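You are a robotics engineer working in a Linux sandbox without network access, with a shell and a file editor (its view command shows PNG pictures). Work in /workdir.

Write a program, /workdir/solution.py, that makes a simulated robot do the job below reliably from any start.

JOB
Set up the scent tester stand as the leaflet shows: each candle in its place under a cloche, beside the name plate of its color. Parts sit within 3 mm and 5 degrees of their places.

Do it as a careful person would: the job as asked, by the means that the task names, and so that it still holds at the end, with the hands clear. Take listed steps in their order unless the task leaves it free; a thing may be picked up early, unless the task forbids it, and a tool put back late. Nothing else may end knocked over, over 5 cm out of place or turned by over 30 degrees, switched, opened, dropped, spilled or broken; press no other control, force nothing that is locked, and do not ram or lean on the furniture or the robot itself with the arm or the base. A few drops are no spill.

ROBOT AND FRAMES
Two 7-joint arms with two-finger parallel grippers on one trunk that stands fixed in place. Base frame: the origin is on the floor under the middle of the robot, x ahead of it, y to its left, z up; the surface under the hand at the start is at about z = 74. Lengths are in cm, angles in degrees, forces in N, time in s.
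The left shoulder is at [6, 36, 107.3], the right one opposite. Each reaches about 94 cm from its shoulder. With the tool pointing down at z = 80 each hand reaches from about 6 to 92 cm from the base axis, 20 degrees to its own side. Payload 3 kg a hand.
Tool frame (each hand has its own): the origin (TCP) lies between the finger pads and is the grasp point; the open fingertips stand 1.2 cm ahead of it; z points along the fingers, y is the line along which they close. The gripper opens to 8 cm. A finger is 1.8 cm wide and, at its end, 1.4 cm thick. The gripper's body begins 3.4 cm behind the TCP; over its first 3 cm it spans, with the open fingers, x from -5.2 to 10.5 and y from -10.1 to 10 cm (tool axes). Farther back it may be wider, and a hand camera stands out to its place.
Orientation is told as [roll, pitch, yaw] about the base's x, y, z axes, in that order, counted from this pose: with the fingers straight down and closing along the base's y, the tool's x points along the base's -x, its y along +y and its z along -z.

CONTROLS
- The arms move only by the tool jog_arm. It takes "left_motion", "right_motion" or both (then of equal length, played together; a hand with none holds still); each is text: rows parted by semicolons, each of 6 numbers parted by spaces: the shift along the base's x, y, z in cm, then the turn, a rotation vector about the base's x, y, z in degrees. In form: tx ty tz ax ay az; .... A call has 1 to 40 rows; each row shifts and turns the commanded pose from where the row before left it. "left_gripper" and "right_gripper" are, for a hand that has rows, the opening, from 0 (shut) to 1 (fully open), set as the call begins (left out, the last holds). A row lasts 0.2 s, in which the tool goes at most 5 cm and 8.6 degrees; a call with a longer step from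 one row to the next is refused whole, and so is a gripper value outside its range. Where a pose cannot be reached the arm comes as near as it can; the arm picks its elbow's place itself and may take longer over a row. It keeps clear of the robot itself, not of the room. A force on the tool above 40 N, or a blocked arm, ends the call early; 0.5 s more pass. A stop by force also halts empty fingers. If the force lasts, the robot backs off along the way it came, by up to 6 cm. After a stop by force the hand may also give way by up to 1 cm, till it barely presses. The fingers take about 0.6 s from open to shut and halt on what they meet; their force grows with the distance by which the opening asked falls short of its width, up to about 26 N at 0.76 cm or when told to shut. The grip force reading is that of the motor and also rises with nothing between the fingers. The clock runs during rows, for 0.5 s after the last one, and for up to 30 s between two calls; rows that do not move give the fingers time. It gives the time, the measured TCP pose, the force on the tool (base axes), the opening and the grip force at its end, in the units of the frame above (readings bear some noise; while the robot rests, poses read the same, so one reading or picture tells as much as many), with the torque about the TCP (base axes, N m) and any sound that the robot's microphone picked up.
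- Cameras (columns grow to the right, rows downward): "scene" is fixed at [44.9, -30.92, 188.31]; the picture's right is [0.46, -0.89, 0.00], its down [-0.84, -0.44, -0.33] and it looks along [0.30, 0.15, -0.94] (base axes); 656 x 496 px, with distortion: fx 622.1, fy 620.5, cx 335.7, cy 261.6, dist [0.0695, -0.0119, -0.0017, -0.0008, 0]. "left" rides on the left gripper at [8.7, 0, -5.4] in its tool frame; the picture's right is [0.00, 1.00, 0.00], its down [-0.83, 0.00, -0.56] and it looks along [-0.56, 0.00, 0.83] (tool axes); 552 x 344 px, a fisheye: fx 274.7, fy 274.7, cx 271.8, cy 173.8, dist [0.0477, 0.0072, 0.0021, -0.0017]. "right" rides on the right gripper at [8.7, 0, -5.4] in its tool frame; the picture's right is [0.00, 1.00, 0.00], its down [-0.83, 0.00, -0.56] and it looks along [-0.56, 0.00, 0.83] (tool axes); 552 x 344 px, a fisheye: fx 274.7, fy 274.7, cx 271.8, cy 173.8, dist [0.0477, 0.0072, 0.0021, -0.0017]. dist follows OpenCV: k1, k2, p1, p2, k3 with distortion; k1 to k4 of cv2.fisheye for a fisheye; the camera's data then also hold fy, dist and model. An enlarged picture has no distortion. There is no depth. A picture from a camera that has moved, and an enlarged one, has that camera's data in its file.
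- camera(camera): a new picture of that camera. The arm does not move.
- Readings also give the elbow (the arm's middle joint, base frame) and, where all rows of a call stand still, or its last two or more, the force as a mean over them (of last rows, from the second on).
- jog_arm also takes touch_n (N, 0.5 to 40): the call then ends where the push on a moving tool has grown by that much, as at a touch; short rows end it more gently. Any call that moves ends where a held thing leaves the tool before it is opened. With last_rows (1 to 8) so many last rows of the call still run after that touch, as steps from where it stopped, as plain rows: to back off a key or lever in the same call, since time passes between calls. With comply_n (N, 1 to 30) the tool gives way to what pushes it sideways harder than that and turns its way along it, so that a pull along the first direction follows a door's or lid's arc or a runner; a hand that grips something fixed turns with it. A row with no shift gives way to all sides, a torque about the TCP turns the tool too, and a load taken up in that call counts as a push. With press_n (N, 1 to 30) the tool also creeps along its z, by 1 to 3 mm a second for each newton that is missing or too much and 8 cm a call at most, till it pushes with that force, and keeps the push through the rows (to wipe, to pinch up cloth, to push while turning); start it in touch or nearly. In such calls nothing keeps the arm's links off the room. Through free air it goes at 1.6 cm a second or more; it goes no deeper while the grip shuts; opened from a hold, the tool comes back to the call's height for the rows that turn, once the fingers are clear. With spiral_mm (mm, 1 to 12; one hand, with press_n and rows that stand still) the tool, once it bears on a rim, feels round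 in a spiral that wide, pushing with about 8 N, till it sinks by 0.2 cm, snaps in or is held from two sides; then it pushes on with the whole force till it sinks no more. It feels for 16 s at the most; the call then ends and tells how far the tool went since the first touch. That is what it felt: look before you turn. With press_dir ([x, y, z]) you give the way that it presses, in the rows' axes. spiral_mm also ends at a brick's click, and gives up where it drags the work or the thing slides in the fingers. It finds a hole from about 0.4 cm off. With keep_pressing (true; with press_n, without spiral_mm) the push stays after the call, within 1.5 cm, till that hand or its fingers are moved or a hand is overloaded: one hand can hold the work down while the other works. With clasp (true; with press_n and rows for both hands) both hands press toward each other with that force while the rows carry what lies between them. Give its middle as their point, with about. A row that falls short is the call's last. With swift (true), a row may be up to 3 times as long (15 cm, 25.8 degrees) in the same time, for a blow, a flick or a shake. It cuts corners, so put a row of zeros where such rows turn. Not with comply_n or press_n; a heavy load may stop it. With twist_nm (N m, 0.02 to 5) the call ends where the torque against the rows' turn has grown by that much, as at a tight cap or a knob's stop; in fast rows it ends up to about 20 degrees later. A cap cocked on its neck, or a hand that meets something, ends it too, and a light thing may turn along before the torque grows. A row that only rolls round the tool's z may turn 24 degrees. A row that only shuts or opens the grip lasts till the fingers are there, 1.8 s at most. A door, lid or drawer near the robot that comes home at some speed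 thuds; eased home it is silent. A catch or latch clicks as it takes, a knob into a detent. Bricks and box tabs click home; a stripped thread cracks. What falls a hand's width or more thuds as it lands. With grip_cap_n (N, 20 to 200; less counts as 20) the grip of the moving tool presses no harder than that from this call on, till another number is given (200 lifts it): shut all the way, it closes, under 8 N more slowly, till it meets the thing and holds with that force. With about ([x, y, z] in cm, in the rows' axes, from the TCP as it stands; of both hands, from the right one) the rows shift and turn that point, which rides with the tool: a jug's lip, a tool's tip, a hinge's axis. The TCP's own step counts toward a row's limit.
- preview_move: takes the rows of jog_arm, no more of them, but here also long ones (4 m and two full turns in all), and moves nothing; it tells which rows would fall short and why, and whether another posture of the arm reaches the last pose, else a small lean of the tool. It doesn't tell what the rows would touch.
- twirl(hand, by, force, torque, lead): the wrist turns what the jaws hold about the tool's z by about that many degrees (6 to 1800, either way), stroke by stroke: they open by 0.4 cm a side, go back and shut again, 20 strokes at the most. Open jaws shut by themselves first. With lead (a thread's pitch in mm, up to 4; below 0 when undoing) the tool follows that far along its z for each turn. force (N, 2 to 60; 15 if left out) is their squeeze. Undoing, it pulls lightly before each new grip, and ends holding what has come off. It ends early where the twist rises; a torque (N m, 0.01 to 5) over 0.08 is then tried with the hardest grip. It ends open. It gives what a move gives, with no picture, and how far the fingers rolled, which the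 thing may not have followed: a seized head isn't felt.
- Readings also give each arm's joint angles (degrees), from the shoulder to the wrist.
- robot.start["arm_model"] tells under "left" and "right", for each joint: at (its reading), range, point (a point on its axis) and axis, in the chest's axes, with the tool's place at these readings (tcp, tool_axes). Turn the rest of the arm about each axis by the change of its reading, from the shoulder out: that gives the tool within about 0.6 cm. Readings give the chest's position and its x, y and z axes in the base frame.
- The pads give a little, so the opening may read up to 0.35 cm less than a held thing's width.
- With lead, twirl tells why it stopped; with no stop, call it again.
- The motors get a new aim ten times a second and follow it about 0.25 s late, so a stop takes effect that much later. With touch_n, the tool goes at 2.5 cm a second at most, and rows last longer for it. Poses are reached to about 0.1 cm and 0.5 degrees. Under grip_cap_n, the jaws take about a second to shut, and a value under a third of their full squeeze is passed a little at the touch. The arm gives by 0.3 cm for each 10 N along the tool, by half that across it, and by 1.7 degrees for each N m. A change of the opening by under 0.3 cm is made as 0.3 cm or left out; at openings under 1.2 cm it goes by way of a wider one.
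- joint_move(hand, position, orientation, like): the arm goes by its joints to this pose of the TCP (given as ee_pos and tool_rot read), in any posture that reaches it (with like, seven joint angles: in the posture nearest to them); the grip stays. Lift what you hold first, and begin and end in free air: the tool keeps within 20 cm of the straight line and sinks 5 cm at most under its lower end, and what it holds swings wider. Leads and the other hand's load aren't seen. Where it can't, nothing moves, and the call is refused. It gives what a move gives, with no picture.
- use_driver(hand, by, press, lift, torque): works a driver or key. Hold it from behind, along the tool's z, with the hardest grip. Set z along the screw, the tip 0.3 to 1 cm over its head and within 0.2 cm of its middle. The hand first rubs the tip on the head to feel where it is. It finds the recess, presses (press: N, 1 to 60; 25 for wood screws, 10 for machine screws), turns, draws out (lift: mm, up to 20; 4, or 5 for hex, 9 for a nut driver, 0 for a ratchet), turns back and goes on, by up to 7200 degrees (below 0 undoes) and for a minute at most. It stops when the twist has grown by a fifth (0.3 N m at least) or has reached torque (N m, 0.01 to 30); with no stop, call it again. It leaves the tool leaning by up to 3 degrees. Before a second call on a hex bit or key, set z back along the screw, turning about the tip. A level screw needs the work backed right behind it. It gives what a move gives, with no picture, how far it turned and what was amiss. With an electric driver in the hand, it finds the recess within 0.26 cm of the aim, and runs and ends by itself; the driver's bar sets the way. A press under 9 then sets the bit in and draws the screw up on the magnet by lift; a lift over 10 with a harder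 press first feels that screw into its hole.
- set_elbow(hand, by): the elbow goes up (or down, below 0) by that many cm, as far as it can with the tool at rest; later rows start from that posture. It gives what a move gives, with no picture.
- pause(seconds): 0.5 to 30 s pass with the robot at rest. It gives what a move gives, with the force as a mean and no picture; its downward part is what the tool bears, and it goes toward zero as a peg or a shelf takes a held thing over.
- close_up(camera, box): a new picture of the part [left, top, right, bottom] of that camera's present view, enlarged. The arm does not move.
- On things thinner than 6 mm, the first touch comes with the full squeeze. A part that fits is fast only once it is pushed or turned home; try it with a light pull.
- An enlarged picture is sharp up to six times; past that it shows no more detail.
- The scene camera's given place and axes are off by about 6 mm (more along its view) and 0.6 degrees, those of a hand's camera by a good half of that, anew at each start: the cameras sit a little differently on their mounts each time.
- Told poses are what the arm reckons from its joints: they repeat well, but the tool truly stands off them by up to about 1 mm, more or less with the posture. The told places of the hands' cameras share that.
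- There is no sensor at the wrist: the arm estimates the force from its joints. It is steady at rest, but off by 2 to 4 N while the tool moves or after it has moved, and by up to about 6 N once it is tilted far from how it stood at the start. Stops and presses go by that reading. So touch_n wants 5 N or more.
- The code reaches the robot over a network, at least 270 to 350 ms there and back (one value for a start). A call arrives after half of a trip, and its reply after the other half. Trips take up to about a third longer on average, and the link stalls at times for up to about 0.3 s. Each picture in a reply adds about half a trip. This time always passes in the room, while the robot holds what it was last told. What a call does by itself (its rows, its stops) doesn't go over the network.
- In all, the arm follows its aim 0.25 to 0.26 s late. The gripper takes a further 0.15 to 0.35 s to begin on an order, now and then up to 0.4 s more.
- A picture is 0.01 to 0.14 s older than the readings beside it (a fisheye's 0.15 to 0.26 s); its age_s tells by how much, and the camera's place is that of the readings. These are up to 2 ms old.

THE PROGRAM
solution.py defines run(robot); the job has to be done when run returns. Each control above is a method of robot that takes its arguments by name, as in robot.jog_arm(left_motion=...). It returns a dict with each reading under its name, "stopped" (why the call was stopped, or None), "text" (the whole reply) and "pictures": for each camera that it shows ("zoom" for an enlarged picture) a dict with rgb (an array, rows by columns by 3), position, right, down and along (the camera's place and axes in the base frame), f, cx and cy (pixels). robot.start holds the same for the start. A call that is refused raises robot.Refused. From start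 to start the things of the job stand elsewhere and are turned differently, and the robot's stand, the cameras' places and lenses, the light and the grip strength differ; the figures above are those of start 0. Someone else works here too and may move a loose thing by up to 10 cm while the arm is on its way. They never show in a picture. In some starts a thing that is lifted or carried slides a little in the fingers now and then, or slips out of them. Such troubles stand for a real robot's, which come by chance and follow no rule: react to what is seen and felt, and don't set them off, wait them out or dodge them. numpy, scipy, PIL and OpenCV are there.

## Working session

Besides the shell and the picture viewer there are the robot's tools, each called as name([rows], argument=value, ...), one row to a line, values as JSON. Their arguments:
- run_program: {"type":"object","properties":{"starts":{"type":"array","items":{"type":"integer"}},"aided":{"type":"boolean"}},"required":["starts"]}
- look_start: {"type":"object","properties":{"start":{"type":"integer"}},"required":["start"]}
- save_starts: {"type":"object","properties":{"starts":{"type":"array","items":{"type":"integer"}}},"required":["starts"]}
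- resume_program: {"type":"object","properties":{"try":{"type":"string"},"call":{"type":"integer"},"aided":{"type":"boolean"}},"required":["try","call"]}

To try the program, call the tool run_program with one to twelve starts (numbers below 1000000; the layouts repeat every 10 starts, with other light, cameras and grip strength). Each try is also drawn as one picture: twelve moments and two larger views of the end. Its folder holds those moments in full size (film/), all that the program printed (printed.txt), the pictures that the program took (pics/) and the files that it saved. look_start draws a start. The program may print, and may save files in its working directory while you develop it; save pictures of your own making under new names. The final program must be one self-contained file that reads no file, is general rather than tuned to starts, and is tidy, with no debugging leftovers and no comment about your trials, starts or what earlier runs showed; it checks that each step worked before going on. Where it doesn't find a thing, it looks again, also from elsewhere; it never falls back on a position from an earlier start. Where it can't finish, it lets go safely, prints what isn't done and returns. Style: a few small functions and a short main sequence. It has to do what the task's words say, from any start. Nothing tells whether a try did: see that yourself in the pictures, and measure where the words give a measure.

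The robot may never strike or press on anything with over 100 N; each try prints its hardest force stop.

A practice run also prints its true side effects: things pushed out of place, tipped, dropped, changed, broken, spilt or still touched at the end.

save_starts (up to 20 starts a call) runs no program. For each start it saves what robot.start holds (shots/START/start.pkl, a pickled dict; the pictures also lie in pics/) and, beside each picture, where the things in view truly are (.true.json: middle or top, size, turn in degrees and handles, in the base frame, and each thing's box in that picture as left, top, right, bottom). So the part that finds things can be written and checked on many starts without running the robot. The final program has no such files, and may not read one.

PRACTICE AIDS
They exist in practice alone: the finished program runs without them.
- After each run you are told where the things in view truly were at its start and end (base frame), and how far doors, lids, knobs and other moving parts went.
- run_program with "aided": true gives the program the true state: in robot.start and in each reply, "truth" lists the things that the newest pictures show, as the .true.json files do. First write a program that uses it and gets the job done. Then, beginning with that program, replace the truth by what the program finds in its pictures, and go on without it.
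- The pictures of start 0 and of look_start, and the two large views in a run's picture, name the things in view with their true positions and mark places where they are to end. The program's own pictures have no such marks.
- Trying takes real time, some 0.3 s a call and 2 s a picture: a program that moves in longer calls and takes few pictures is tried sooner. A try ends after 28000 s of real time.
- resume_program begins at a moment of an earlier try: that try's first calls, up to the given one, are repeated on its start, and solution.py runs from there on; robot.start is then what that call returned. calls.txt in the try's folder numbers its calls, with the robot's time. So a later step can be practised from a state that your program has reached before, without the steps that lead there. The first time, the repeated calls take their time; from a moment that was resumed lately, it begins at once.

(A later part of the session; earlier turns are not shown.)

```bash
cd /workdir && ls && wc -l src/*.py && cat src/a_geo.py
```

```text
build.py
devlog.py
dv.py
ed.py
ev.py
exp.py
exp2.py
exph.py
exph_mixed.py
fv.py
hl.sh
lg.sh
mk.sh
mo.py
mock.py
mv.py
pics
runs
shots
solution.py
src
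src_031
src_033
src_035
src_036
src_038
src_044
st.py
start0
stat.py
t1.py
t10.py
t11.py
t12.py
t13.py
t14.py
t15.py
t16.py
t17.py
t18.py
t19.py
t2.py
t20.py
t21.py
t3.py
t4.py
t5.py
t6.py
t7.py
t8.py
t9.py
tmp
vt.py
x1.py
x2.py
xh.py
xr.py
  247 src/a_geo.py
  129 src/b_fit.py
  105 src/c_search.py
  161 src/d_arm.py
  285 src/e_bench.py
  119 src/f_plan.py
  354 src/g_job.py
 1400 total
"""Sets up the scent tester stand with two arms and their hand cameras. Lengths in cm, angles in degrees."""
from collections import namedtuple
from contextlib import suppress
from functools import lru_cache
from itertools import islice, product

import cv2
import numpy as np
from scipy.spatial.transform import Rotation

# ---------------------------------------------------------------- poses

HANDS = ("left", "right")
UP = np.array([0.0, 0.0, 1.0])
DOWN = np.diag([-1.0, 1.0, -1.0])  # the tool's axes with its fingers straight down


def rot(axes, angles):
    return Rotation.from_euler(axes, angles, degrees=True).as_matrix()


def pose(place=(0, 0, 0), axes=np.eye(3)):
    T = np.eye(4)
    T[:3, :3], T[:3, 3] = axes, place
    return T


def flat(x, y, z, yaw=0.0):
    return pose((x, y, z), rot("z", yaw))


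def twist(step):
    """The pose for a shift and a rotation vector."""
    return pose(step[:3], Rotation.from_rotvec(step[3:], degrees=True).as_matrix())


def shifted(T, by):
    return pose(T[:3, 3] + by, T[:3, :3])


def above(T, height):
    return shifted(T, height * UP)


def about(point, axis, angle):
    return pose(point) @ pose(axes=rot(axis, angle)) @ pose(-np.array(point))


def between(A, B):
    """Shift and rotation vector, in base axes, that take pose A to pose B."""
    return np.r_[B[:3, 3] - A[:3, 3], Rotation.from_matrix(B[:3, :3] @ A[:3, :3].T).as_rotvec(degrees=True)]


def moved(T, step):
    return pose(T[:3, 3] + step[:3], twist(step)[:3, :3] @ T[:3, :3])


def apply(T, points):
    return np.asarray(points) @ T[:3, :3].T + T[:3, 3]


def yaw_of(T):
    return np.degrees(np.arctan2(T[1, 0], T[0, 0]))


def norm(v):
    return np.linalg.norm(v, axis=-1)


def unit(v):
    return v / (norm(v)[..., None] + 1e-12)


inv = np.linalg.inv

# ---------------------------------------------------------------- the kit
# A part's origin is the middle of its foot; seen from the stand's front, x runs right, y back and z up.
# A solid is a row: middle, half sizes, 1 if it is an upright cylinder.


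def block(x, y, z):
    lo, hi = np.transpose([x, y, z])
    return np.r_[(lo + hi) / 2, (hi - lo) / 2, 0]


def drum(radius, z):
    return np.r_[0, 0, np.mean(z), radius, radius, (z[1] - z[0]) / 2, 1]


def loop(points):
    return list(zip(points, np.roll(points, -1, axis=0)))


def oblong(x, y, z, dx, dy):
    return np.array([(x + a * dx / 2, y + b * dy / 2, z) for a, b in ((-1, -1), (1, -1), (1, 1), (-1, 1))])


def ring(x, y, z, radius, n=20):
    a = np.arange(n) * 2 * np.pi / n
    radius *= 1 + (np.pi / n) ** 2 / 3
    return np.c_[x + radius * np.cos(a), y + radius * np.sin(a), np.full(n, z)]


def prism(outline, by):
    outline = np.array(outline, float)
    return loop(outline) + loop(outline + by) + list(zip(outline, outline + by))


def lathe(profile):
    """Points and normals of the surface that a profile of (radius, height) sweeps about z."""
    (r, z), (dr, dz) = ((profile[1:] + profile[:-1]) / 2).T, unit(np.diff(profile, axis=0)).T
    out = unit(ring(0, 0, 0, 1, 72))[:, None]
    return [(a[:, None] * out + b[:, None] * UP).reshape(-1, 3) for a, b in ((r, z), (dz, -dr))]


def arc(z, radius, rise, first, last):
    a = np.radians(np.linspace(first, last, 28))
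    return np.c_[radius * np.cos(a), z + rise * np.sin(a)]


class Shape:
    """Solids, which hide things and are kept clear of, and edges and round faces, which are fitted to pictures."""

    def __init__(self, solids, lines=(), profile=(), piece=1.2, faint=0.05):
        self.solids, self.faint = np.array(solids), faint
        self.skin = lathe(np.reshape(profile, (-1, 2)))
        self.pieces = []
        for a, b in lines:
            cuts = np.linspace(a, b, int(np.ceil(norm(b - a) / piece)) + 1)
            self.pieces += zip(cuts[:-1], cuts[1:])
        self.pieces = np.reshape(self.pieces, (-1, 2, 3))


def slab(dx, dy, dz, marks=(), piece=1.2):
    lines = prism(oblong(0, 0, 0, dx, dy), (0, 0, dz)) + [line for mark in marks for line in loop(mark)]
    return Shape([block((-dx / 2, dx / 2), (-dy / 2, dy / 2), (0, dz))], lines, piece=piece)


def pot(radius, height, rings):
    lines = [line for r, z in [(radius, 0), (radius, height), *rings] for line in loop(ring(0, 0, z, r))]
    return Shape([drum(radius, (0, height))], lines, np.linspace((radius, 0), (radius, height), 8))


GROOVE = np.array([12.0, 2.2, 0.5])  # where the right side's foot stands in the base
WELL = np.array([0.0, -8.6, 0.6])  # where the cup stands in the base
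LEDGE = (0, -10.1, 1.6)  # where the base has room for the header to wait
STEPS = ((0, -5.0, 4.0), (0, 1.72, 8.8))  # where the tiers lie on a side
NOTCH = (0, 6.6, 14.9)  # where the header's foot is on a side
SLOT = np.array([2.8, 0, 0.4])  # where the right plate stands in a tier
DISH = np.array([8.3, 0, 0.6])  # where the right candle stands in a tier

SIDE_OUTLINE = [(-8, 0), (-8, 4), (-6.07, 4), (-6.07, 5.4), (-3.95, 5.4), (-3.95, 4), (-1.44, 4), (-1.44, 8.8),
                (0.67, 8.8), (0.67, 10.2), (2.78, 10.2), (2.78, 8.8), (5.1, 8.8), (5.1, 18), (6.2, 18),
                (6.2, 16.3), (7, 16.3), (7, 18), (8, 18), (8, 0)]
HEADER_OUTLINE = [(-13.5, 4.6), (-13.5, 0), (-12.5, 0), (-12.5, 1.4), (-11.5, 1.4), (-11.5, 0), (11.5, 0), (11.5, 1.4),
                  (12.5, 1.4), (12.5, 0), (13.5, 0), (13.5, 4.6)]
LABEL = [(-2, 1.95), (2, 1.95), (2, 3.4), (-2, 3.4)]
SHAPES = {
    "base": slab(28, 22.4, 1.6, [oblong(x, GROOVE[1], 1.6, 1, 16.1) for x in (-12, 12)]
                 + [ring(0, WELL[1], 1.6, 1.9)], piece=2.0),
    "side": Shape([block((-0.45, 0.45), y, (0, z)) for y, z in (
        ((-8, 8), 4), ((-6.07, -3.95), 5.4), ((-1.44, 8), 8.8), ((0.67, 2.78), 10.2), ((5.1, 8), 16.3),
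        ((5.1, 6.2), 18), ((7, 8), 18))], prism([(-0.45, y, z) for y, z in SIDE_OUTLINE], (0.9, 0, 0))),
    "tier": slab(27, 5.8, 1.2, [mark for s in (-1, 1) for mark in (
        oblong(12 * s, 0, 1.2, 1, 2.3), oblong(SLOT[0] * s, 0, 1.2, 4.5, 0.44), ring(DISH[0] * s, 0, 1.2, 2, 16))]),
    "header": Shape(slab(27, 0.6, 4.6).solids, prism([(x, -0.3, z) for x, z in HEADER_OUTLINE], (0, 0.6, 0))),
    "plate": slab(4.4, 0.3, 4, [np.insert(LABEL, 1, y, axis=1) for y in (-0.15, 0.15)], piece=0.7),
    "candle": pot(1.9, 2.4, [(1.83, 2.4), (1.9, 0.72), (1.9, 1.92)]),
    "cup": pot(1.8, 3, [(1.53, 3)]),
    "cloche": Shape([drum(2.45, (0, 3.8)), drum(2, (3.8, 4.4)), drum(1.3, (4.4, 4.85)), drum(0.77, (4.85, 6.55))],
                    loop(ring(0, 0, 0, 2.3, 24)),
                    np.r_[np.linspace((2.41, 0), (2.41, 2.8), 9), arc(3.08, 2.41, 1.72, 0, 80),
                          arc(5.85, 0.76, 0.76, -55, 90)], faint=0.03),
    "side rack": slab(10, 18, 1.4),
    "plate rack": slab(12.6, 7.6, 1.2),
    "header rack": slab(28.4, 3.2, 1.6),
    "table": Shape([block((-99, 99), (-99, 99), (-9, 0))]),
}
LYING = {  # how these lie once they have fallen over, with their top toward +y; the cloche rests on its knob
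    "plate": pose((0, -2, 0.15), rot("x", -90)), "candle": pose((0, -1.2, 1.9), rot("x", -90)),
    "cloche": pose((0, -2.87, 3.55), rot("x", -118))}


def lies(T):
    return T[2, 2] < 0.7


def resting(kind, T):
    return LYING[kind] if lies(T) else np.eye(4)


def posture(kind, T):
    return f"lying {kind}" if lies(T) else kind


class Part:
    def __init__(self, kind, T=None, colour=None, shape=None):
        self.kind, self.T, self.colour = kind, T, colour
        self.shape = shape or SHAPES[kind]
        self.name = f"{colour} {kind}" if colour else kind
        self.round = kind in ("candle", "cloche", "cup")
        self.clear = kind == "cloche"
        self.route = []  # where it was last lifted from, and where it was bound

    def points(self, T=None):
        return apply(self.T if T is None else T, np.r_[self.shape.pieces[:, 0], self.shape.skin[0][::41]])


class Solids:
    """The solids of some parts, as they stand."""

    def __init__(self, parts):
        rows = [(apply(p.T, s[:3]), p.T[:3, :3], s[3:6], s[6]) for p in parts for s in p.shape.solids]
        self.middle, self.axes, self.half, self.round = (np.array(column) for column in zip(*rows))

    def local(self, points):
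        return (np.reshape(points, (1, -1, 3)) - self.middle[:, None]) @ self.axes

    def distances(self, points):
        """Signed distance from each solid to each point."""
        p = self.local(points)
        q = np.abs(p) - self.half[:, None]
        drums = self.round > 0
        q[drums, :, 0] = np.hypot(p[drums, :, 0], p[drums, :, 1]) - self.half[drums, :1]
        q[drums, :, 1] = -99
        return norm(np.maximum(q, 0)) + np.minimum(q.max(-1), 0)

    def distance(self, points):
        return self.distances(points).min(0)

    def room(self, balls):
        """The room between each solid and some balls."""
        return (self.distances(balls[:, :3]) - balls[:, 3]).min(1)

    def hide(self, eye, points, shrink=0.03):
        """Which points lie behind a solid, seen from the eye."""
        start = self.local(eye)
        ray = self.local(points) - start + 1e-9
        half = self.half[:, None] - shrink
        a, b = (-half - start) / ray, (half - start) / ray
        enter, leave = np.minimum(a, b).max(-1), np.maximum(a, b).min(-1)
        square, lead = (ray[..., :2] ** 2).sum(-1), -(ray * start)[..., :2].sum(-1)
        root = np.sqrt(np.maximum(lead ** 2 - square * ((start[..., :2] ** 2).sum(-1) - half[..., 0] ** 2), 0))
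        drums = self.round[:, None] > 0
        enter = np.where(drums, np.maximum(enter, (lead - root) / square), enter)
        leave = np.where(drums, np.minimum(leave, (lead + root) / square), leave)
        return ((0 < enter) & (enter < leave) & (enter < 1)).any(0)
```

```bash
cd /workdir && cat src/b_fit.py src/c_search.py
```

```text
# ---------------------------------------------------------------- fitting the kit's edges to pictures

PEAKS = 6  # edges kept for each piece
BLUR = 0.05  # how far off an edge a piece may lie and still count


class View:
    """A picture, the pose T of its camera, and the hands that may hide things in it."""

    def __init__(self, hand, picture, mount=np.eye(4), screens=()):
        self.hand, self.lens, self.screens = hand, picture, list(screens)
        self.told = pose(picture["position"], np.transpose([picture[k] for k in ("right", "down", "along")]))
        self.T = self.told @ mount
        self.image = cv2.GaussianBlur(picture["rgb"].astype(np.float32), (0, 0), 0.8)

    def project(self, points):
        lens, p = self.lens, apply(inv(self.T), points)
        if lens.get("model") == "fisheye":
            r = norm(p[..., :2]) + 1e-9
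            t = np.arctan2(r, p[..., 2])
            scale = t * np.polyval([*lens["dist"][::-1], 1], np.minimum(t * t, 1.7)) / r
        else:
            scale = 1 / np.maximum(p[..., 2], 1e-3)
        return p[..., :2] * scale[..., None] * [lens["f"], lens.get("fy", lens["f"])] + [lens["cx"], lens["cy"]]

    def holds(self, pixels, margin=3):
        return ((pixels > margin) & (pixels < np.array(self.image.shape[1::-1]) - 1 - margin)).all(-1)

    def sample(self, pixels, image=None):
        image = self.image if image is None else image
        rows = np.clip(pixels, -9, 9999).astype(np.float32).reshape(len(pixels), -1, 2)
        values = cv2.remap(image, rows, None, cv2.INTER_LINEAR, borderMode=cv2.BORDER_REPLICATE)
        return values.reshape(pixels.shape[:-1] + image.shape[2:])


def outline(part, eye):
    """Short pieces of a part's edges, and of its round faces where they turn away from the eye."""
    points, normals = part.shape.skin
    rays = unit(points - apply(inv(part.T), eye))
    grazing = np.flatnonzero(np.abs((rays * normals).sum(-1)) < 0.06)
    grazing = grazing[np.unique(np.round(points[grazing] / 0.5), axis=0, return_index=True)[1]]
    along = 0.2 * np.cross(normals[grazing], rays[grazing])
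    return apply(part.T, np.r_[part.shape.pieces, np.stack([points[grazing] - along, points[grazing] + along], 1)])


def insight(view, part, solids):
    """How firmly the edges that a view would show fix a part's place, as a matrix."""
    eye = view.T[:3, 3]
    pieces = outline(part, eye)
    middle = pieces.mean(1)
    shown = view.holds(view.project(middle)) & ~solids.hide(eye, middle)
    across = np.cross(pieces[:, 1] - pieces[:, 0], unit(middle - eye))[shown]
    return across.T @ unit(across)


def find_edges(view, part, solids, reach):
    """For each piece in sight: its middle, the direction across it, and the offsets and strengths of edges near it."""
    pieces = outline(part, view.T[:3, 3])
    ends = view.project(pieces)
    shown = view.holds(ends).all(-1) & (norm(ends[:, 1] - ends[:, 0]) > 1.5)
    shown[shown] = ~solids.hide(view.T[:3, 3], pieces[shown].mean(1))
    if not shown.any():
        return np.zeros((0, 3)), np.zeros((0, 3)), np.zeros((0, PEAKS)), np.zeros((0, PEAKS))
    pieces, middle = pieces[shown], pieces[shown].mean(1)
    line = view.project(np.linspace(pieces[:, 0], pieces[:, 1], 9, axis=1)[:, 1:-1])
    normal = unit(line[:, -1] - line[:, 0]) @ [[0, 1], [-1, 0]]
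    nudged = view.project(middle[:, None] + 0.01 * np.eye(3)) - view.project(middle)[:, None]
    slope = (nudged * normal[:, None]).sum(-1)
    scale = 100 * norm(slope)[:, None]
    width = int(reach * np.median(scale)) + PEAKS
    steps = np.arange(-width, width + 1.0)
    profile = view.sample(line[:, :, None] + steps[:, None] * normal[:, None, None]).mean(1)
    change = norm((profile[:, 2:] - profile[:, :-2]) / (profile[:, 2:] + profile[:, :-2] + 30))
    before, here, after = change[:, :-2], change[:, 1:-1], change[:, 2:]
    offset = (steps[2:-2] + (after - before) / (2 * np.maximum(2 * here - before - after, 1e-9))) / scale
    strength = (here > before) * (here >= after) * here ** 2 / (here ** 2 + part.shape.faint ** 2)
    best = np.argsort(-strength / (1 + (offset / reach) ** 2), axis=1)[:, :PEAKS]
    sharp = BLUR / (0.7 * BLUR + 0.35 / scale)
    offset, strength = np.take_along_axis(offset, best, 1), np.take_along_axis(strength, best, 1)
    return middle, sharp * unit(slope), sharp * offset, strength


def best_step(J, offset, strength, so_far, reach, starts):
    """The step that brings most pieces onto edges, by narrowing robust least squares from several starts."""
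    steps = np.random.default_rng(0).normal(size=(starts, J.shape[1])) * np.linspace(0, 1.5, starts)[:, None]
    for width in np.geomspace(max(reach / 5, BLUR), BLUR, 10):
        miss = offset - (steps @ J.T)[..., None]
        belief = strength * np.exp(-0.5 * np.minimum(miss / width, 9) ** 2)
        support = belief.sum(-1)
        weight = belief / (support[..., None] + 0.3) / width ** 2
        A = (J.T * weight.sum(-1)[:, None]) @ J + np.eye(J.shape[1])
        steps = np.linalg.solve(A, ((weight * offset).sum(-1) @ J - so_far)[..., None])[..., 0]
    best = np.argmax(np.log(support + 0.3).sum(-1) - 0.5 * norm(steps + so_far) ** 2)
    return steps[best], np.minimum(support[best], 1)


def fit(freedoms, parts, views, others=(), reach=1.0):
    """Moves parts and cameras till the parts' edges lie on those in the views. Gives the share that does, by part.

    A freedom is (things, spread) for things that each move alike in their own axes, or (things, spread, pivot)
    for things that move as one. The spread says how far each shift and turn may be expected to go.
    """
    so_far = np.zeros(6 * len(freedoms))
    for reach, starts in ((reach, 100), (min(reach, 0.4), 1), (0.2, 1)):
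        rows, owners = [], []
        for view in views:
            solids = Solids([part for part in parts if not part.clear] + [*others, *view.screens])
            for part in parts:
                middle, across, offset, strength = find_edges(view, part, solids, reach)
                J = np.zeros((len(middle), len(freedoms), 6))
                for k, (things, spread, *pivot) in enumerate(freedoms):
                    for thing in {part, view} & set(things):
                        T = pivot[0] if pivot else thing.T
                        turn = np.radians(np.cross(middle - T[:3, 3], across))
                        J[:, k] = np.c_[across @ T[:3, :3], turn @ T[:3, :3]] * spread * (1 if thing is part else -1)
                rows.append((J.reshape(len(J), len(so_far)), offset, strength))
                owners += [part] * len(J)
        if not owners:
            return dict.fromkeys(parts, 0.0)
        step, support = best_step(*map(np.concatenate, zip(*rows)), so_far, reach, starts)
        so_far += step
        for (things, spread, *pivot), u in zip(freedoms, step.reshape(-1, 6)):
            for thing in things:
                T = pivot[0] if pivot else thing.T
                thing.T = T @ twist(u * spread) @ inv(T) @ thing.T
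    owned = {part: support[[owner is part for owner in owners]] for part in parts}
    return {part: values.sum() / (len(values) + 4) for part, values in owned.items()}


# ---------------------------------------------------------------- searching the table

CELL = 0.4
GRID = np.stack(np.meshgrid(np.arange(53, 98, CELL), np.arange(-85, 65, CELL), [0.0], indexing="ij"), -1)[:, :, 0]
TINTS = {  # log of red to green, of blue to green and of green, each against the table's grey
    "base": (0.3, -0.25, -0.6), "tier": (0.2, -0.35, 0.42), "header": (-0.07, -0.1, -0.95),
    "purple": (0.28, 0.42, -0.1), "green": (-0.3, -0.54, 0.15), "yellow": (0.18, -0.95, 0.4), "pink": (0.43, 0.04, 0.1)}
FOOT = {"side": 0.5, "header": 0.6, "plate": 0.6}  # how high these stand in their racks
LEVELS = {  # the heights at which these show their colour; other things are found by their outline
    "base": [1.5], "tier": [1.1], "candle": [2.3], "header": [2.6, 4.6], "plate": [1.4, 4.3], "lying plate": [0.25]}
YAWS = {"base": range(0, 180, 4), "tier": range(-90, 90, 3), "side": (-96, -90, -84), "header": range(-108, -71, 6),
        "plate": range(-120, -59, 15), "lying plate": range(0, 90, 10), "lying candle": range(0, 360, 20),
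        "lying cloche": range(0, 360, 20)}
ALIKE = {"base": (0, 180), "lying plate": (0, 90, 180, 270)}  # turns that only a close fit tells apart


def in_sight(view, points):
    pixels = view.project(points)
    return pixels, view.holds(pixels) & ~Solids(view.screens).hide(view.T[:3, 3], points).reshape(points.shape[:-1])


def likeness(view, tint, table):
    """For each pixel, how near its colour is to a tint."""
    logs = np.log(view.image + 4)
    pixels, shown = in_sight(view, GRID[::3, ::3] + table * UP)
    samples = view.sample(pixels, logs)[shown]
    grey = samples[np.argsort(np.abs(samples[:, 0] - samples[:, 2]))[:len(samples) // 2]]
    miss = (logs - np.median(grey, 0)) @ [[1, 0, 0], [-1, -1, 1], [0, 1, 0]] - tint
    return np.exp(-0.5 * norm(miss / [0.1, 0.07 + 0.2 * abs(tint[1]), 0.4]) ** 2).astype(np.float32)


def colouring(plate, views, solids, level):
    """How well the views show a plate's colour on its face, beside the label."""
    points, found = apply(plate.T, list(product(np.linspace(-1.6, 1.6, 5), [0], (0.9, 1.5, 3.7)))), [0]
    for view in views:
        pixels, shown = in_sight(view, points)
        shown &= ~solids.hide(view.T[:3, 3], points)
        found += list(view.sample(pixels, likeness(view, TINTS[plate.colour], level))[shown])
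    return np.mean(found)


def colour_scores(model, views, level, yaws):
    """For each yaw and place, how well a part's colour fills its body and stays out of its surroundings."""
    images = [likeness(view, TINTS[model.colour or model.kind], level) for view in views]
    steps = np.arange(-45, 46) * CELL
    patch = np.stack(np.meshgrid(steps, steps, [0.0], indexing="ij"), -1)[:, :, 0]
    scores, heights = np.zeros((len(yaws), *GRID.shape[:2])), LEVELS[posture(model.kind, model.T)]
    for height in heights:
        sights = [in_sight(view, GRID + (level + height) * UP) for view in views]
        votes = sum(view.sample(pixels, image) * shown for view, image, (pixels, shown) in zip(views, images, sights))
        votes = votes / (sum(shown for _, shown in sights) + 0.3)
        for score, yaw in zip(scores, yaws):
            body = Solids([Part(model.kind, flat(0, 0, -height, yaw) @ model.T)])
            away = body.distance(patch).reshape(patch.shape[:2])
            inside, around = away < 0.2, (away > 0.5) & (away < 1.7)
            score += cv2.filter2D(votes, -1, inside / inside.sum() - around / around.sum(), borderType=0)
    return scores / len(heights)


def edge_scores(model, views, level, yaws, area):
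    """For each yaw and each place in an area, how well the pictures' edges run along a part's outline."""
    scores, counts = np.zeros((2, len(yaws), *GRID.shape[:2]))
    for view in views:
        dy, dx = np.gradient(np.log(view.image + 15), axis=(0, 1))
        xx, xy, yy = (cv2.GaussianBlur(a.sum(-1), (0, 0), 0.8) for a in (dx * dx, dx * dy, dy * dy))
        grain = np.dstack([yy - xx, -2 * xy]) / (xx + yy + model.shape.faint ** 2)[..., None]
        shown = in_sight(view, GRID + (level + 3) * UP)[1] & area
        for (k, yaw), i, j in product(enumerate(yaws), *(range(0, size, 20) for size in area.shape)):
            tile = np.s_[i:i + 20, j:j + 20]
            if shown[tile].any():
                middle = GRID[tile].mean((0, 1))
                pieces = outline(Part(model.kind, flat(*middle[:2], level, yaw) @ model.T), view.T[:3, 3])
                run = np.diff(view.project(pieces), axis=1)[:, 0]
                angle, weight = 2 * np.arctan2(run[:, 1], run[:, 0]), shown[tile] * norm(run).sum()
                found = view.sample(view.project(GRID[tile][:, :, None] - middle + pieces.mean(1)), grain)
                scores[k][tile] += weight * (found * np.c_[np.cos(angle), np.sin(angle)]).sum(-1).mean(-1)
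                counts[k][tile] += weight
    return scores / (counts + 30)


def leaning(T):
    """Poses of a plate that leans on something, about where it seems to stand or lie."""
    return [above(T, 0.7) @ about((0, 0, 2), axis, angle) @ about((0, 0, 2), "y", turn)
            for axis, angle, turn in product("xz", (-24, 24), range(0, 360, 90 if lies(T) else 360))]


def search(model, views, level, others, near=None):
    """The likeliest poses, with scores, of a part that rests like the model on the others at some level."""
    under, over = (Solids(others).distance(GRID + (level + z) * UP).reshape(GRID.shape[:2]) for z in (-0.3, 1.5))
    area = (under < 0) & (over > 1.3) & (near is None or norm((GRID - near)[..., :2]) < 14)
    name, hits = posture(model.kind, model.T), []
    yaws = YAWS.get(name, [-90])
    if name in LEVELS:
        scores = area * colour_scores(model, views, level, yaws)
    else:
        scores = area * edge_scores(model, views, level, yaws, area)
    for _ in range(2):
        k, i, j = np.unravel_index(scores.argmax(), scores.shape)
        if scores.max() > 0.15:
            hits += [(flat(*GRID[i, j, :2], level, yaws[k] + turn) @ model.T, scores.max())
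                     for turn in ALIKE.get(name, [0])]
        scores[:, norm(GRID - GRID[i, j]) < 3] = 0
    return hits
```

```bash
cd /workdir && cat src/d_arm.py src/e_bench.py
```

```text
# ---------------------------------------------------------------- the arms

SHOULDER = {"left": np.array([6, 36, 107.3]), "right": np.array([6, -36, 107.3])}
UPPER_ARM, FOREARM, SPAN = 32.66, 39.28, 71.6
CAMERA = np.array([8.7, 0, -5.4])  # in the tool's axes
GAZE = np.array([-0.42, 0, 0.907])  # the middle of the camera's view that the fingers leave free


def aimed(place, yaw=0.0, pitch=0.0):
    """A tool pose that points down, or by the pitch away from its camera's side."""
    return pose(place, rot("yz", (-pitch, yaw)) @ DOWN)


def bearing(T):
    """A tool pose as place, lean and yaw, in which it can be blended with another without winding up the wrist."""
    x, y, z, w = Rotation.from_matrix(T[:3, :3] @ DOWN).as_quat(canonical=True)
    yaw = 2 * np.degrees(np.arctan2(z, w))
    return np.r_[T[:3, 3], Rotation.from_matrix(rot("z", -yaw) @ T[:3, :3] @ DOWN).as_rotvec(degrees=True)[:2], yaw]


def borne(b):
    return pose(b[:3], rot("z", b[5]) @ twist([0, 0, 0, *b[3:5], 0])[:3, :3] @ DOWN)


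def blend(A, B, shares):
    return [borne(bearing(A) * (1 - share) + bearing(B) * share) for share in shares]


def spaced(stops, pace, ease=False):
    """Poses that lead from the first of some stops through the others, at most pace cm apart."""
    marks = np.array([bearing(T) for T in stops])
    way = np.abs(np.diff(marks, axis=0))
    at = np.r_[0, np.cumsum(np.maximum(norm(way[:, :3]) / pace, (norm(way[:, 3:5]) + way[:, 5]) / min(8, 4 * pace)))]
    shares = np.linspace(0, 1, int(at[-1] * (1.6 if ease else 1)) + 2)[1:]
    shares = np.sin(shares * np.pi / 2) ** 2 if ease else shares
    return [borne(b) for b in np.transpose([np.interp(shares * at[-1], at, column) for column in marks.T])]


def joints(hand, T):
    """Elbow, wrist centre and the direction from it to the tool's axis, for a raised elbow."""
    z = T[:3, 2]
    forearm = unit(T[:3, 3] - 20.7 * z - SHOULDER[hand])
    for _ in range(3):
        out = unit(forearm - (forearm @ z) * z)
        wrist = T[:3, 3] - 20.7 * z - 8.8 * out
        length, line = norm(wrist - SHOULDER[hand]), unit(wrist - SHOULDER[hand])
        along = min((length ** 2 + UPPER_ARM ** 2 - FOREARM ** 2) / (2 * length), UPPER_ARM)
        elbow = SHOULDER[hand] + along * line + np.sqrt(UPPER_ARM ** 2 - along ** 2) * unit(UP - line[2] * line)
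        forearm = unit(wrist - elbow)
    return elbow, wrist, out


def wrist_turn(hand, T):
    ahead = joints(hand, T)[1] - SHOULDER[hand]
    return abs(bearing(T)[5] - np.degrees(np.arctan2(ahead[1], ahead[0])))


def reaches(hand, T, spare=0.3):
    elbow, wrist, out = joints(hand, T)
    forearm = unit(wrist - elbow)
    return (28 < norm(wrist - SHOULDER[hand]) < SPAN - spare and wrist[0] > 30 and forearm @ T[:3, 2] < 0.95
            and T[:3, 2] @ unit(UP - forearm[2] * forearm) < -0.15 and wrist_turn(hand, T) < 145)


def drawn_in(hand, T):
    """The pose, brought nearer to the shoulder if it is out of reach."""
    for _ in range(4):
        line = joints(hand, T)[1] - SHOULDER[hand]
        T = shifted(T, -max(norm(line) - SPAN, 0) * unit(line * [1, 1, 0]))
    return T


@lru_cache(None)
def gripper(gap):
    """The left hand's shape for an opening, and balls (x, y, z, radius) that fill it."""
    fingers = [block((-0.9, 0.9), sorted(side * (gap / 2 + np.array(y))), z) for side in (-1, 1) for y, z in (
        ((0, 1.45), (-0.7, 1.2)), ((1, 2.1), (-1.6, -0.7)), ((1.2, 2.7), (-3.4, -1.6)))]
    body = [block((-2.3, 2.3), (-10.2, 10.2), (-10.5, -3.4)), block((-5.3, -2.3), (-1.9, 1.9), (-8, -4.1)),
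            block((7, 11.3), (-1.5, 1.5), (-8.2, -4.5)), block((2.3, 7), (-1, 1), (-9.5, -7))]
    balls = [(*box[:3] + spot, r) for boxes, r in ((fingers, 0.3), (body, 0.9)) for box in boxes for spot in product(
        *(np.linspace(r - half, half - r, int(np.ceil((half - r) / r)) + 1) for half in box[3:6]))]
    balls += [(0, 0, z, 4.7) for z in (-13, -17, -21)] + [(0, 7, -13, 2.8), (0, -8, -10, 2.2)]
    return Shape(fingers + body + [drum(4.7, (-26, -10.5))]), np.array(balls)


def arm_balls(hand, T, gap):
    """Balls that fill a hand and its arm; the right one mirrors the left."""
    (elbow, wrist, out), side = joints(hand, T), np.sign(SHOULDER[hand][1])
    fork, back = side * np.cross(T[:3, 2], out), unit(elbow - wrist)
    links = [wrist + a * back + b * fork for a in (0, 6, 12, 18) for b in (0, 7.8)] + [wrist + 4.4 * out]
    links += [*np.linspace(wrist + 22 * back, elbow, 4), *np.linspace(elbow, SHOULDER[hand], 5)]
    balls = gripper(round(gap, 1))[1]
    return np.r_[np.c_[apply(T, balls[:, :3] * [1, side, 1]), balls[:, 3]], np.c_[links, np.full(len(links), 5.4)]]


def apart(balls, others):
    return (norm(balls[:, None, :3] - others[:, :3]) - balls[:, 3:] - others[:, 3]).min()


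class Arms:
    def __init__(self, robot):
        self.robot, self.readings = robot, robot.start
        self.mount = {hand: np.eye(4) for hand in HANDS}  # from a camera's told pose to its true one
        self.lens = {hand: View(hand, robot.start["pictures"][hand]) for hand in HANDS}
        self.seat = {hand: inv(self.tool(hand)) @ self.lens[hand].told for hand in HANDS}

    def tool(self, hand):
        return pose(self.readings[f"{hand}_ee_pos"], rot("xyz", self.readings[f"{hand}_tool_rot"]) @ DOWN)

    def gap(self, hand):
        return self.readings[f"{hand}_finger_gap"]

    def squeezes(self, hand):
        return self.readings[f"{hand}_gripper_force"] > 5

    def part(self, hand, T=None):
        return Part("hand", self.tool(hand) if T is None else T, shape=gripper(round(max(self.gap(hand), 0), 1))[0])

    def lens_at(self, hand, T):
        """A hand's view, without a new picture, for its tool at a pose."""
        self.lens[hand].T = T @ self.seat[hand] @ self.mount[hand]
        return self.lens[hand]

    def follow(self, hand, poses, gap=None, **options):
        """Takes the tool through the poses, one a row. Tells whether it got to the last without a stop."""
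        if gap is not None:
            options[f"{hand}_gripper"] = float(np.clip(gap / 8, 0, 1))
        poses = [self.tool(hand), *poses]
        rows = [" ".join(f"{v:.4f}" for v in between(A, B)) for A, B in zip(poses, poses[1:])]
        for k in range(0, len(rows), 40):
            self.readings = self.robot.jog_arm(**{f"{hand}_motion": ";".join(rows[k:k + 40])}, **options)
            if self.readings["stopped"]:
                return False
        miss = between(self.tool(hand), poses[-1])
        return norm(miss[:3]) < 0.6 and norm(miss[3:]) < 3

    def glide(self, hand, *legs, pace=3.0, **options):
        """Goes along some legs, each a pose or a list of poses, and comes to rest after each."""
        poses = [self.tool(hand)]
        for leg in legs:
            poses += spaced([poses[-1], *np.reshape(leg, (-1, 4, 4))], pace, ease=True)
        return self.follow(hand, [drawn_in(hand, T) for T in poses[1:]], **options)

    def set_gap(self, hand, gap):
        self.follow(hand, [self.tool(hand)] * 7, gap)

    def shut(self, hand):
        self.follow(hand, [self.tool(hand)], 0)

    def look(self, hand, at=None):
        """A picture from a hand, enlarged round some points if they are given."""
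        screens = [self.part(each) for each in HANDS]
        if at is None:
            return View(hand, self.robot.camera(camera=hand)["pictures"][hand], self.mount[hand], screens)
        lens = self.lens_at(hand, self.tool(hand))
        pixels, size = lens.project(at), np.array(lens.image.shape[1::-1])
        low, high = np.clip(pixels.min(0) - 20, 0, size - 60), np.clip(pixels.max(0) + 20, 60, size)
        reply = self.robot.close_up(camera=hand, box=[int(v) for v in (*low, *high)])
        return View(hand, reply["pictures"]["zoom"], self.mount[hand], screens)


# ---------------------------------------------------------------- knowing what stands where

HOME = {"left": aimed((56, 55, 108)), "right": aimed((56, -66, 108))}
STATIONS = {"left": (44, 24, 4, -15), "right": (-14, -33, -52, -71)}
OTHER = {"left": "right", "right": "left"}
COLOURS = ("green", "purple", "pink", "yellow")
HEADROOM = 22.5  # the height over the table at which a hand passes everything

# How far a pose may be off: shifts along and turns about x, y and z.
LOOSE = np.array([0.5, 0.5, 0.03, 0.1, 0.1, 3])
FLAT = np.array([0.5, 0.5, 0.2, 0, 0, 1])
RACKED = np.array([0.4, 0.4, 0.015, 0.05, 0.05, 3])
HELD = np.array([0.4, 0.1, 0.4, 1.2, 4, 1])  # in the tool's axes
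CLAMPED = np.array([0.4, 0.05, 0.4, 0.2, 4, 0.25])  # the same, for a board that is held by its faces
ASKEW = np.array([0.5, 0.5, 0.4, 4, 4, 6])
FALLEN = np.array([0.5, 0.5, 0.1, 2, 2, 8])
PLACED = np.array([0.2, 0.2, 0.2, 1, 1, 1])
STAND = np.array([0.15, 0.15, 0.08, 0, 0, 0.3])
PLAY = np.array([0.03, 0.03, 0.02, 0.15, 0.15, 0.1])
MOUNT = np.array([0.3, 0.3, 0.4, 0.4, 0.4, 0.4])
SLOP = np.array([0.06, 0.06, 0.06, 0.06, 0.06, 0.06])
GONE, SEEN, SURE = 0.25, 0.35, 0.55  # shares of a part's edges that are found in pictures


class Trouble(Exception):
    """A step went wrong, and may be tried again."""


class Stuck(Exception):
    """The job can't go on."""


def viewing(target, yaw, pitch, distance):
    """The tool pose whose camera looks at a point."""
    T = aimed(target, yaw, pitch)
    return shifted(T, -T[:3, :3] @ (distance * GAZE + CAMERA))


def nearest(views, part):
    return sorted(views, key=lambda view: norm(view.T[:3, 3] - part.T[:3, 3]))[:6]


class Bench(Arms):
    def __init__(self, robot):
        super().__init__(robot)
        self.table = 74.0
        self.parts = []  # all that has been found
        self.stand = []  # the base and the parts in place on it
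        self.lost = []  # the parts that have to be looked for again
        self.load = None  # the part that a hand holds, the plan for it, and where to stand it in case of trouble

    def around(self, *without):
        return [Part("table", pose(self.table * UP))] + [part for part in self.parts if part not in without]

    def way(self, hand, T):
        """Stops on an empty hand's way to a pose: up, across above everything, and down."""
        ends, points = (self.tool(hand), T), gripper(8.0)[1][:, :3]
        lowest = [min(apply(P, points)[:, 2].min(), P[2, 3] - 2) for P in ends]
        return [*(above(P, max(self.table + HEADROOM - z, 0)) for P, z in zip(ends, lowest)), T]

    def low_way(self, hand, T, load):
        """Legs of a way to a pose, straight or round a corner, that keeps a load as low as there is room for."""
        here, solids = self.tool(hand), Solids(self.around(load))
        points = apply(inv(here), load.points())

        def clear(P):
            return min(solids.room(arm_balls(hand, P, 8)).min(), solids.distance(apply(P, points)).min()) > 2

        def raised(poses):
            z = [P[2, 3] + next((h for h in range(0, 22, 2) if clear(drawn_in(hand, above(P, h)))), 22) for P in poses]
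            z = np.minimum(np.maximum.accumulate(z), np.maximum.accumulate(z[::-1])[::-1])  # no dips
            steps = np.abs(np.subtract.outer(*[np.arange(len(z))] * 2))
            z = (z - 2 * np.maximum(steps - 1, 0)).max(1)  # and gentle slopes
            return [above(P, height - P[2, 3]) for P, height in zip(poses, z)]

        middle = blend(here, T, [0.5])[0]
        corner = np.array([T[0, 3], here[1, 3], min(here[2, 3], T[2, 3])]) - middle[:3, 3]
        ways = [raised([here, *spaced([here, shifted(middle, corner * share), T], 1.5)]) for share in (0, 0.5, 1)]
        poses = min(ways, key=lambda poses: sum((P[2, 3] - self.table) ** 2 for P in poses) / len(poses) ** 0.7)
        return [poses[0], poses, T]

    def travel(self, hand, T, load=None, **options):
        """Takes a hand to a pose; an empty one sees to its elbow first, and again if it swings out on the way."""
        for _ in range(2):
            if load is None and self.askew(hand):
                self.unwind(hand)
            stops, pace = (self.way(hand, T), 4.5) if load is None else (self.low_way(hand, T, load), 2.5)
            there = self.glide(hand, *stops, pace=pace, **options)
            if load is not None or self.readings["stopped"] or not self.askew(hand):
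                break
        if not there and not self.readings["stopped"]:
            there = self.glide(hand, T) or norm(between(self.tool(hand), T)[:3]) < 2
        if not there:
            raise Trouble(f"the {hand} hand was stopped on its way")

    def askew(self, hand):
        return abs(self.readings[f"{hand}_joint angles"][2]) > 50

    def unwind(self, hand):
        """Gives an arm, well away from the work, the posture that it began in."""
        self.glide(hand, *self.way(hand, HOME[hand]))
        self.readings = self.robot.joint_move(hand=hand, position=HOME[hand][:3, 3].tolist(), orientation=[0, 0, 0],
                                              like=list(self.robot.start[f"{hand}_joint angles"]))

    def go_home(self, hand):
        if norm(between(self.tool(hand), HOME[hand])) > 2:
            self.travel(hand, HOME[hand])

    def visit(self, hand, T, **options):
        self.go_home(OTHER[hand])
        self.travel(hand, drawn_in(hand, T), **options)
        return self.look(hand)

    def overview(self, near=None):
        """Pictures from a row of places over the table, or from those near a point."""
        return [self.visit(hand, aimed((58, y, 106)), gap=8) for hand in HANDS for y in STATIONS[hand]
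                if near is None or abs(y - near[1]) < 30]

    def circle(self, hand, target):
        """Pictures of a point from several sides."""
        turn = 1 if hand == "right" else -1
        return [self.visit(hand, self.way(hand, viewing(target, yaw * turn, pitch, 32))[1], gap=8)
                for yaw, pitch in ((-25, -15), (25, -25), (80, -10), (30, 18))]

    def refit(self, part, views, spread=None, reach=1.2):
        """Fits a part that stands by itself, and gives the share of its edges that is seen."""
        views = nearest(views, part)
        cameras, movers = [view.T for view in views], self.stand if part in self.stand[:1] else [part]
        if spread is None:
            spread = FALLEN if lies(part.T) else RACKED if part.kind in FOOT else LOOSE
        freedoms = [(movers, spread, pose(part.T[:3, 3]))] + [([view], SLOP) for view in views]
        share = fit(freedoms, [part], views, self.around(part), reach)[part]
        for view, T in zip(views, cameras):
            view.T = T
        return share

    def put(self, part, T):
        """Takes a part to be at a pose; the base takes along what is on it."""
        for rider in self.stand[1:] if part in self.stand[:1] else ():
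            rider.T = T @ inv(part.T) @ rider.T
        part.T = T

    def likeliest(self, part, views, guesses):
        """Fits a part from guesses, each a pose, a weight and maybe a spread, and keeps the best. Gives its share."""
        best, solids = (0, 0, part.T), Solids(self.around(part))
        for T, weight, *spread in guesses:
            self.put(part, T)
            share = self.refit(part, views, *spread)
            if share > SEEN and part.kind == "plate":  # an empty slot has edges much like a plate's
                weight *= colouring(part, nearest(views, part), solids, self.table) - 0.08
            elif part.kind == "cloche":  # so has any clutter like a cloche's
                weight *= np.mean(solids.distance(part.points()) < -0.35) < 0.03
            if share > SEEN and share * weight > best[0]:
                best = (share * weight, share, part.T)
        self.put(part, best[2])
        return best[1]

    def find(self, part, views, near=None):
        """Searches the views for a part, upright or, if it was lifted, fallen over. Gives the share that is seen."""
        others, hits = self.around(*self.stand if part in self.stand else [part]), []
        tops = [p for p in others if p.kind in ("base", "tier", "plate rack") and near is not None]
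        levels = {self.table} | {round(p.T[2, 3] + 2 * p.shape.solids[0, 5], 1) for p in tops}
        upright = Part(part.kind, pose(FOOT.get(part.kind, 0) * UP), part.colour)
        for level in levels:
            if level == self.table or part.round:
                hits += search(upright, views, level, [p for p in others if part.round or "rack" not in p.kind], near)
            if part.route and part.kind in LYING:
                hits += search(Part(part.kind, LYING[part.kind], part.colour), views, level, others, near)
        share = self.likeliest(part, views, hits)
        if part.route and part.kind == "plate" and share:
            share = self.likeliest(part, views, [(part.T, 1)] + [(T, 0.9, ASKEW) for T in leaning(part.T)])
        return share

    def find_again(self, part):
        """Looks for a part where it stood or was bound, then round there, then from farther off, then everywhere."""
        near, solids = part.T[:3, 3] * [1, 1, 0] + self.table * UP, Solids(self.around(part))
        views = self.circle("left" if near[1] > 0 else "right", near)
        rests = [T for T in (part.T, *part.route) if solids.distance(part.points(T)).min() < 0.4]
        guesses = [(T, 1) for T in rests] + [(T, 0.85, ASKEW) for T in rests if part.route]
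        attempts = (lambda: self.likeliest(part, views, guesses), lambda: self.find(part, views, near),
                    lambda: self.find(part, views + self.overview(near), near),
                    lambda: self.find(part, self.overview()))
        best, least = (0, part.T), 0.6 if part.kind == "header" else SEEN  # a fallen header half fits an upright one
        for attempt in attempts:
            if best[0] < max(SURE, least):
                best = max(best, (attempt(), part.T), key=lambda found: found[0])
        if best[0] < least:
            raise Stuck(f"the {part.name} is not to be seen in a state in which it can be taken")
        self.put(part, best[1])
        self.review(views, part)

    def in_plain_sight(self, part, view):
        points, eye = part.points(), view.T[:3, 3]
        shown = in_sight(view, points)[1] & ~Solids(self.around(part)).hide(eye, points + 0.05 * UP)
        return norm(eye - part.T[:3, 3]) < 38 and shown.mean() > 0.8

    def review(self, views, *without):
        """Notes the loose parts that should be in plain sight in the views, and are not."""
        for part in self.around(*self.stand, *without):
            if part.round or part.kind == "tier":
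                plain, T = [view for view in views if self.in_plain_sight(part, view)], part.T
                if plain and self.refit(part, plain) < GONE:
                    self.lost.append(part)
                part.T = T

    def add(self, part, views):
        """Finds a part for the first time; if need be with more pictures, which are added to the views."""
        for hand, y in (("right", -45), ("left", 20), ("right", -15), (None, None)):
            if self.find(part, views):
                self.parts.append(part)
                return part
            if hand:
                views += self.circle(hand, np.array([72, y, self.table + 4]))
        raise Stuck(f"no {part.name} is to be seen")

    def calibrate(self, base, views):
        """Learns from pictures of the base how the cameras sit on the hands, and how high the table is."""
        for hand in HANDS[::-1]:
            views += self.circle(hand, base.T[:3, 3])
        mine = [[view for view in views if view.hand == hand] for hand in HANDS]
        fit([([base], FLAT)] + [(group, MOUNT) for group in mine], [base], views, reach=1.5)
        self.mount = {hand: inv(group[0].told) @ group[0].T for hand, group in zip(HANDS, mine)}
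        self.table = base.T[2, 3]

    def survey(self):
        """Finds the whole kit, and the racks that hold some of it."""
        views = self.overview()
        self.stand = [self.add(Part("base"), views)]
        self.calibrate(self.stand[0], views)
        for kind, colour in [("tier", None)] * 2 + list(product(["candle"], COLOURS)):
            self.add(Part(kind, colour=colour), views)
        for kind, colours in (("header", [None]), ("side", [None] * 2), ("plate", COLOURS)):
            racked = [self.add(Part(kind, colour=colour), views) for colour in colours]
            middle = np.mean([part.T for part in racked], 0)
            self.parts.append(Part(f"{kind} rack", flat(*middle[:2, 3], self.table, yaw_of(middle))))
            for part in racked:
                self.refit(part, views)
        for kind in ["cup"] + ["cloche"] * 4:
            self.add(Part(kind), views)

    def kit(self, kind, colour=None):
        return [part for part in self.parts if (part.kind, part.colour) == (kind, colour) and part not in self.stand]

    def viewpoint(self, hand, part, place, tools):
        """Where a hand best sees what the other can't of a part at a place. The other is to take these poses."""
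        worker = np.concatenate([arm_balls(OTHER[hand], T, 8) for T in tools])
        worker = worker[worker[:, 3] > 0.5][::2]
        there, solids = Part(part.kind, place), Solids(self.around())
        screens = Solids(self.around(part) + [self.part(OTHER[hand], tools[0])] + [there] * (not part.clear))
        known, options = np.eye(3) + insight(self.lens_at(OTHER[hand], tools[0]), there, screens) / 2, []
        for yaw, pitch, distance in product(range(-120, 121, 20), (10, 25, 40), (25, 33)):
            T = viewing(there.points().mean(0), yaw, pitch, distance)
            if reaches(hand, T):
                firmness = np.linalg.eigvalsh(known + insight(self.lens_at(hand, T), there, screens))
                options.append((np.log(firmness) @ [1, 0.3, 0] - distance / 50, T))
        for _, T in sorted(options, key=lambda option: -option[0]):
            stops = self.way(hand, T)
            passed = [arm_balls(hand, P, 8) for P in [T, *blend(*stops[:2], (1, 0.75, 0.5, 0.25))]]
            if all(solids.room(balls).min() > 2.5 and apart(balls[::2], worker) > 3 for balls in passed):
                return T
        raise Trouble(f"the {hand} hand has no view of the {part.name}")

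    def measure(self, part, hand, supports, spread, *pivot):
        """Fits a part at a hand, and with the other hand's help the parts of the stand that are to bear it."""
        views, freedoms, before = [self.look(hand)], [], part.T
        if supports:
            surroundings = np.concatenate([part.points() + 4 * step for step in np.r_[np.eye(3), -np.eye(3)]])
            views.append(self.look(OTHER[hand], surroundings))
            freedoms += [(self.stand, STAND, self.stand[0].T)] + [([view], SLOP) for view in views]
            freedoms += [([support], PLAY) for support in supports if support.kind != "base"]
        fitted, others = [part, *supports], self.around(part, *supports)
        for widen in (1, 3):
            part.T = before
            shares = fit([([part], spread * widen, *pivot), *freedoms], fitted, views, others, 1 + widen / 2)
            if shares[part] > SEEN:
                break
        else:
            part.T = before
            raise Trouble(f"the {part.name} is not at the {hand} hand")
        if supports and max(shares[support] for support in supports) < GONE:
            self.lost.append(self.stand[0])
            raise Trouble("the stand is not where it was")
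        return shares
```

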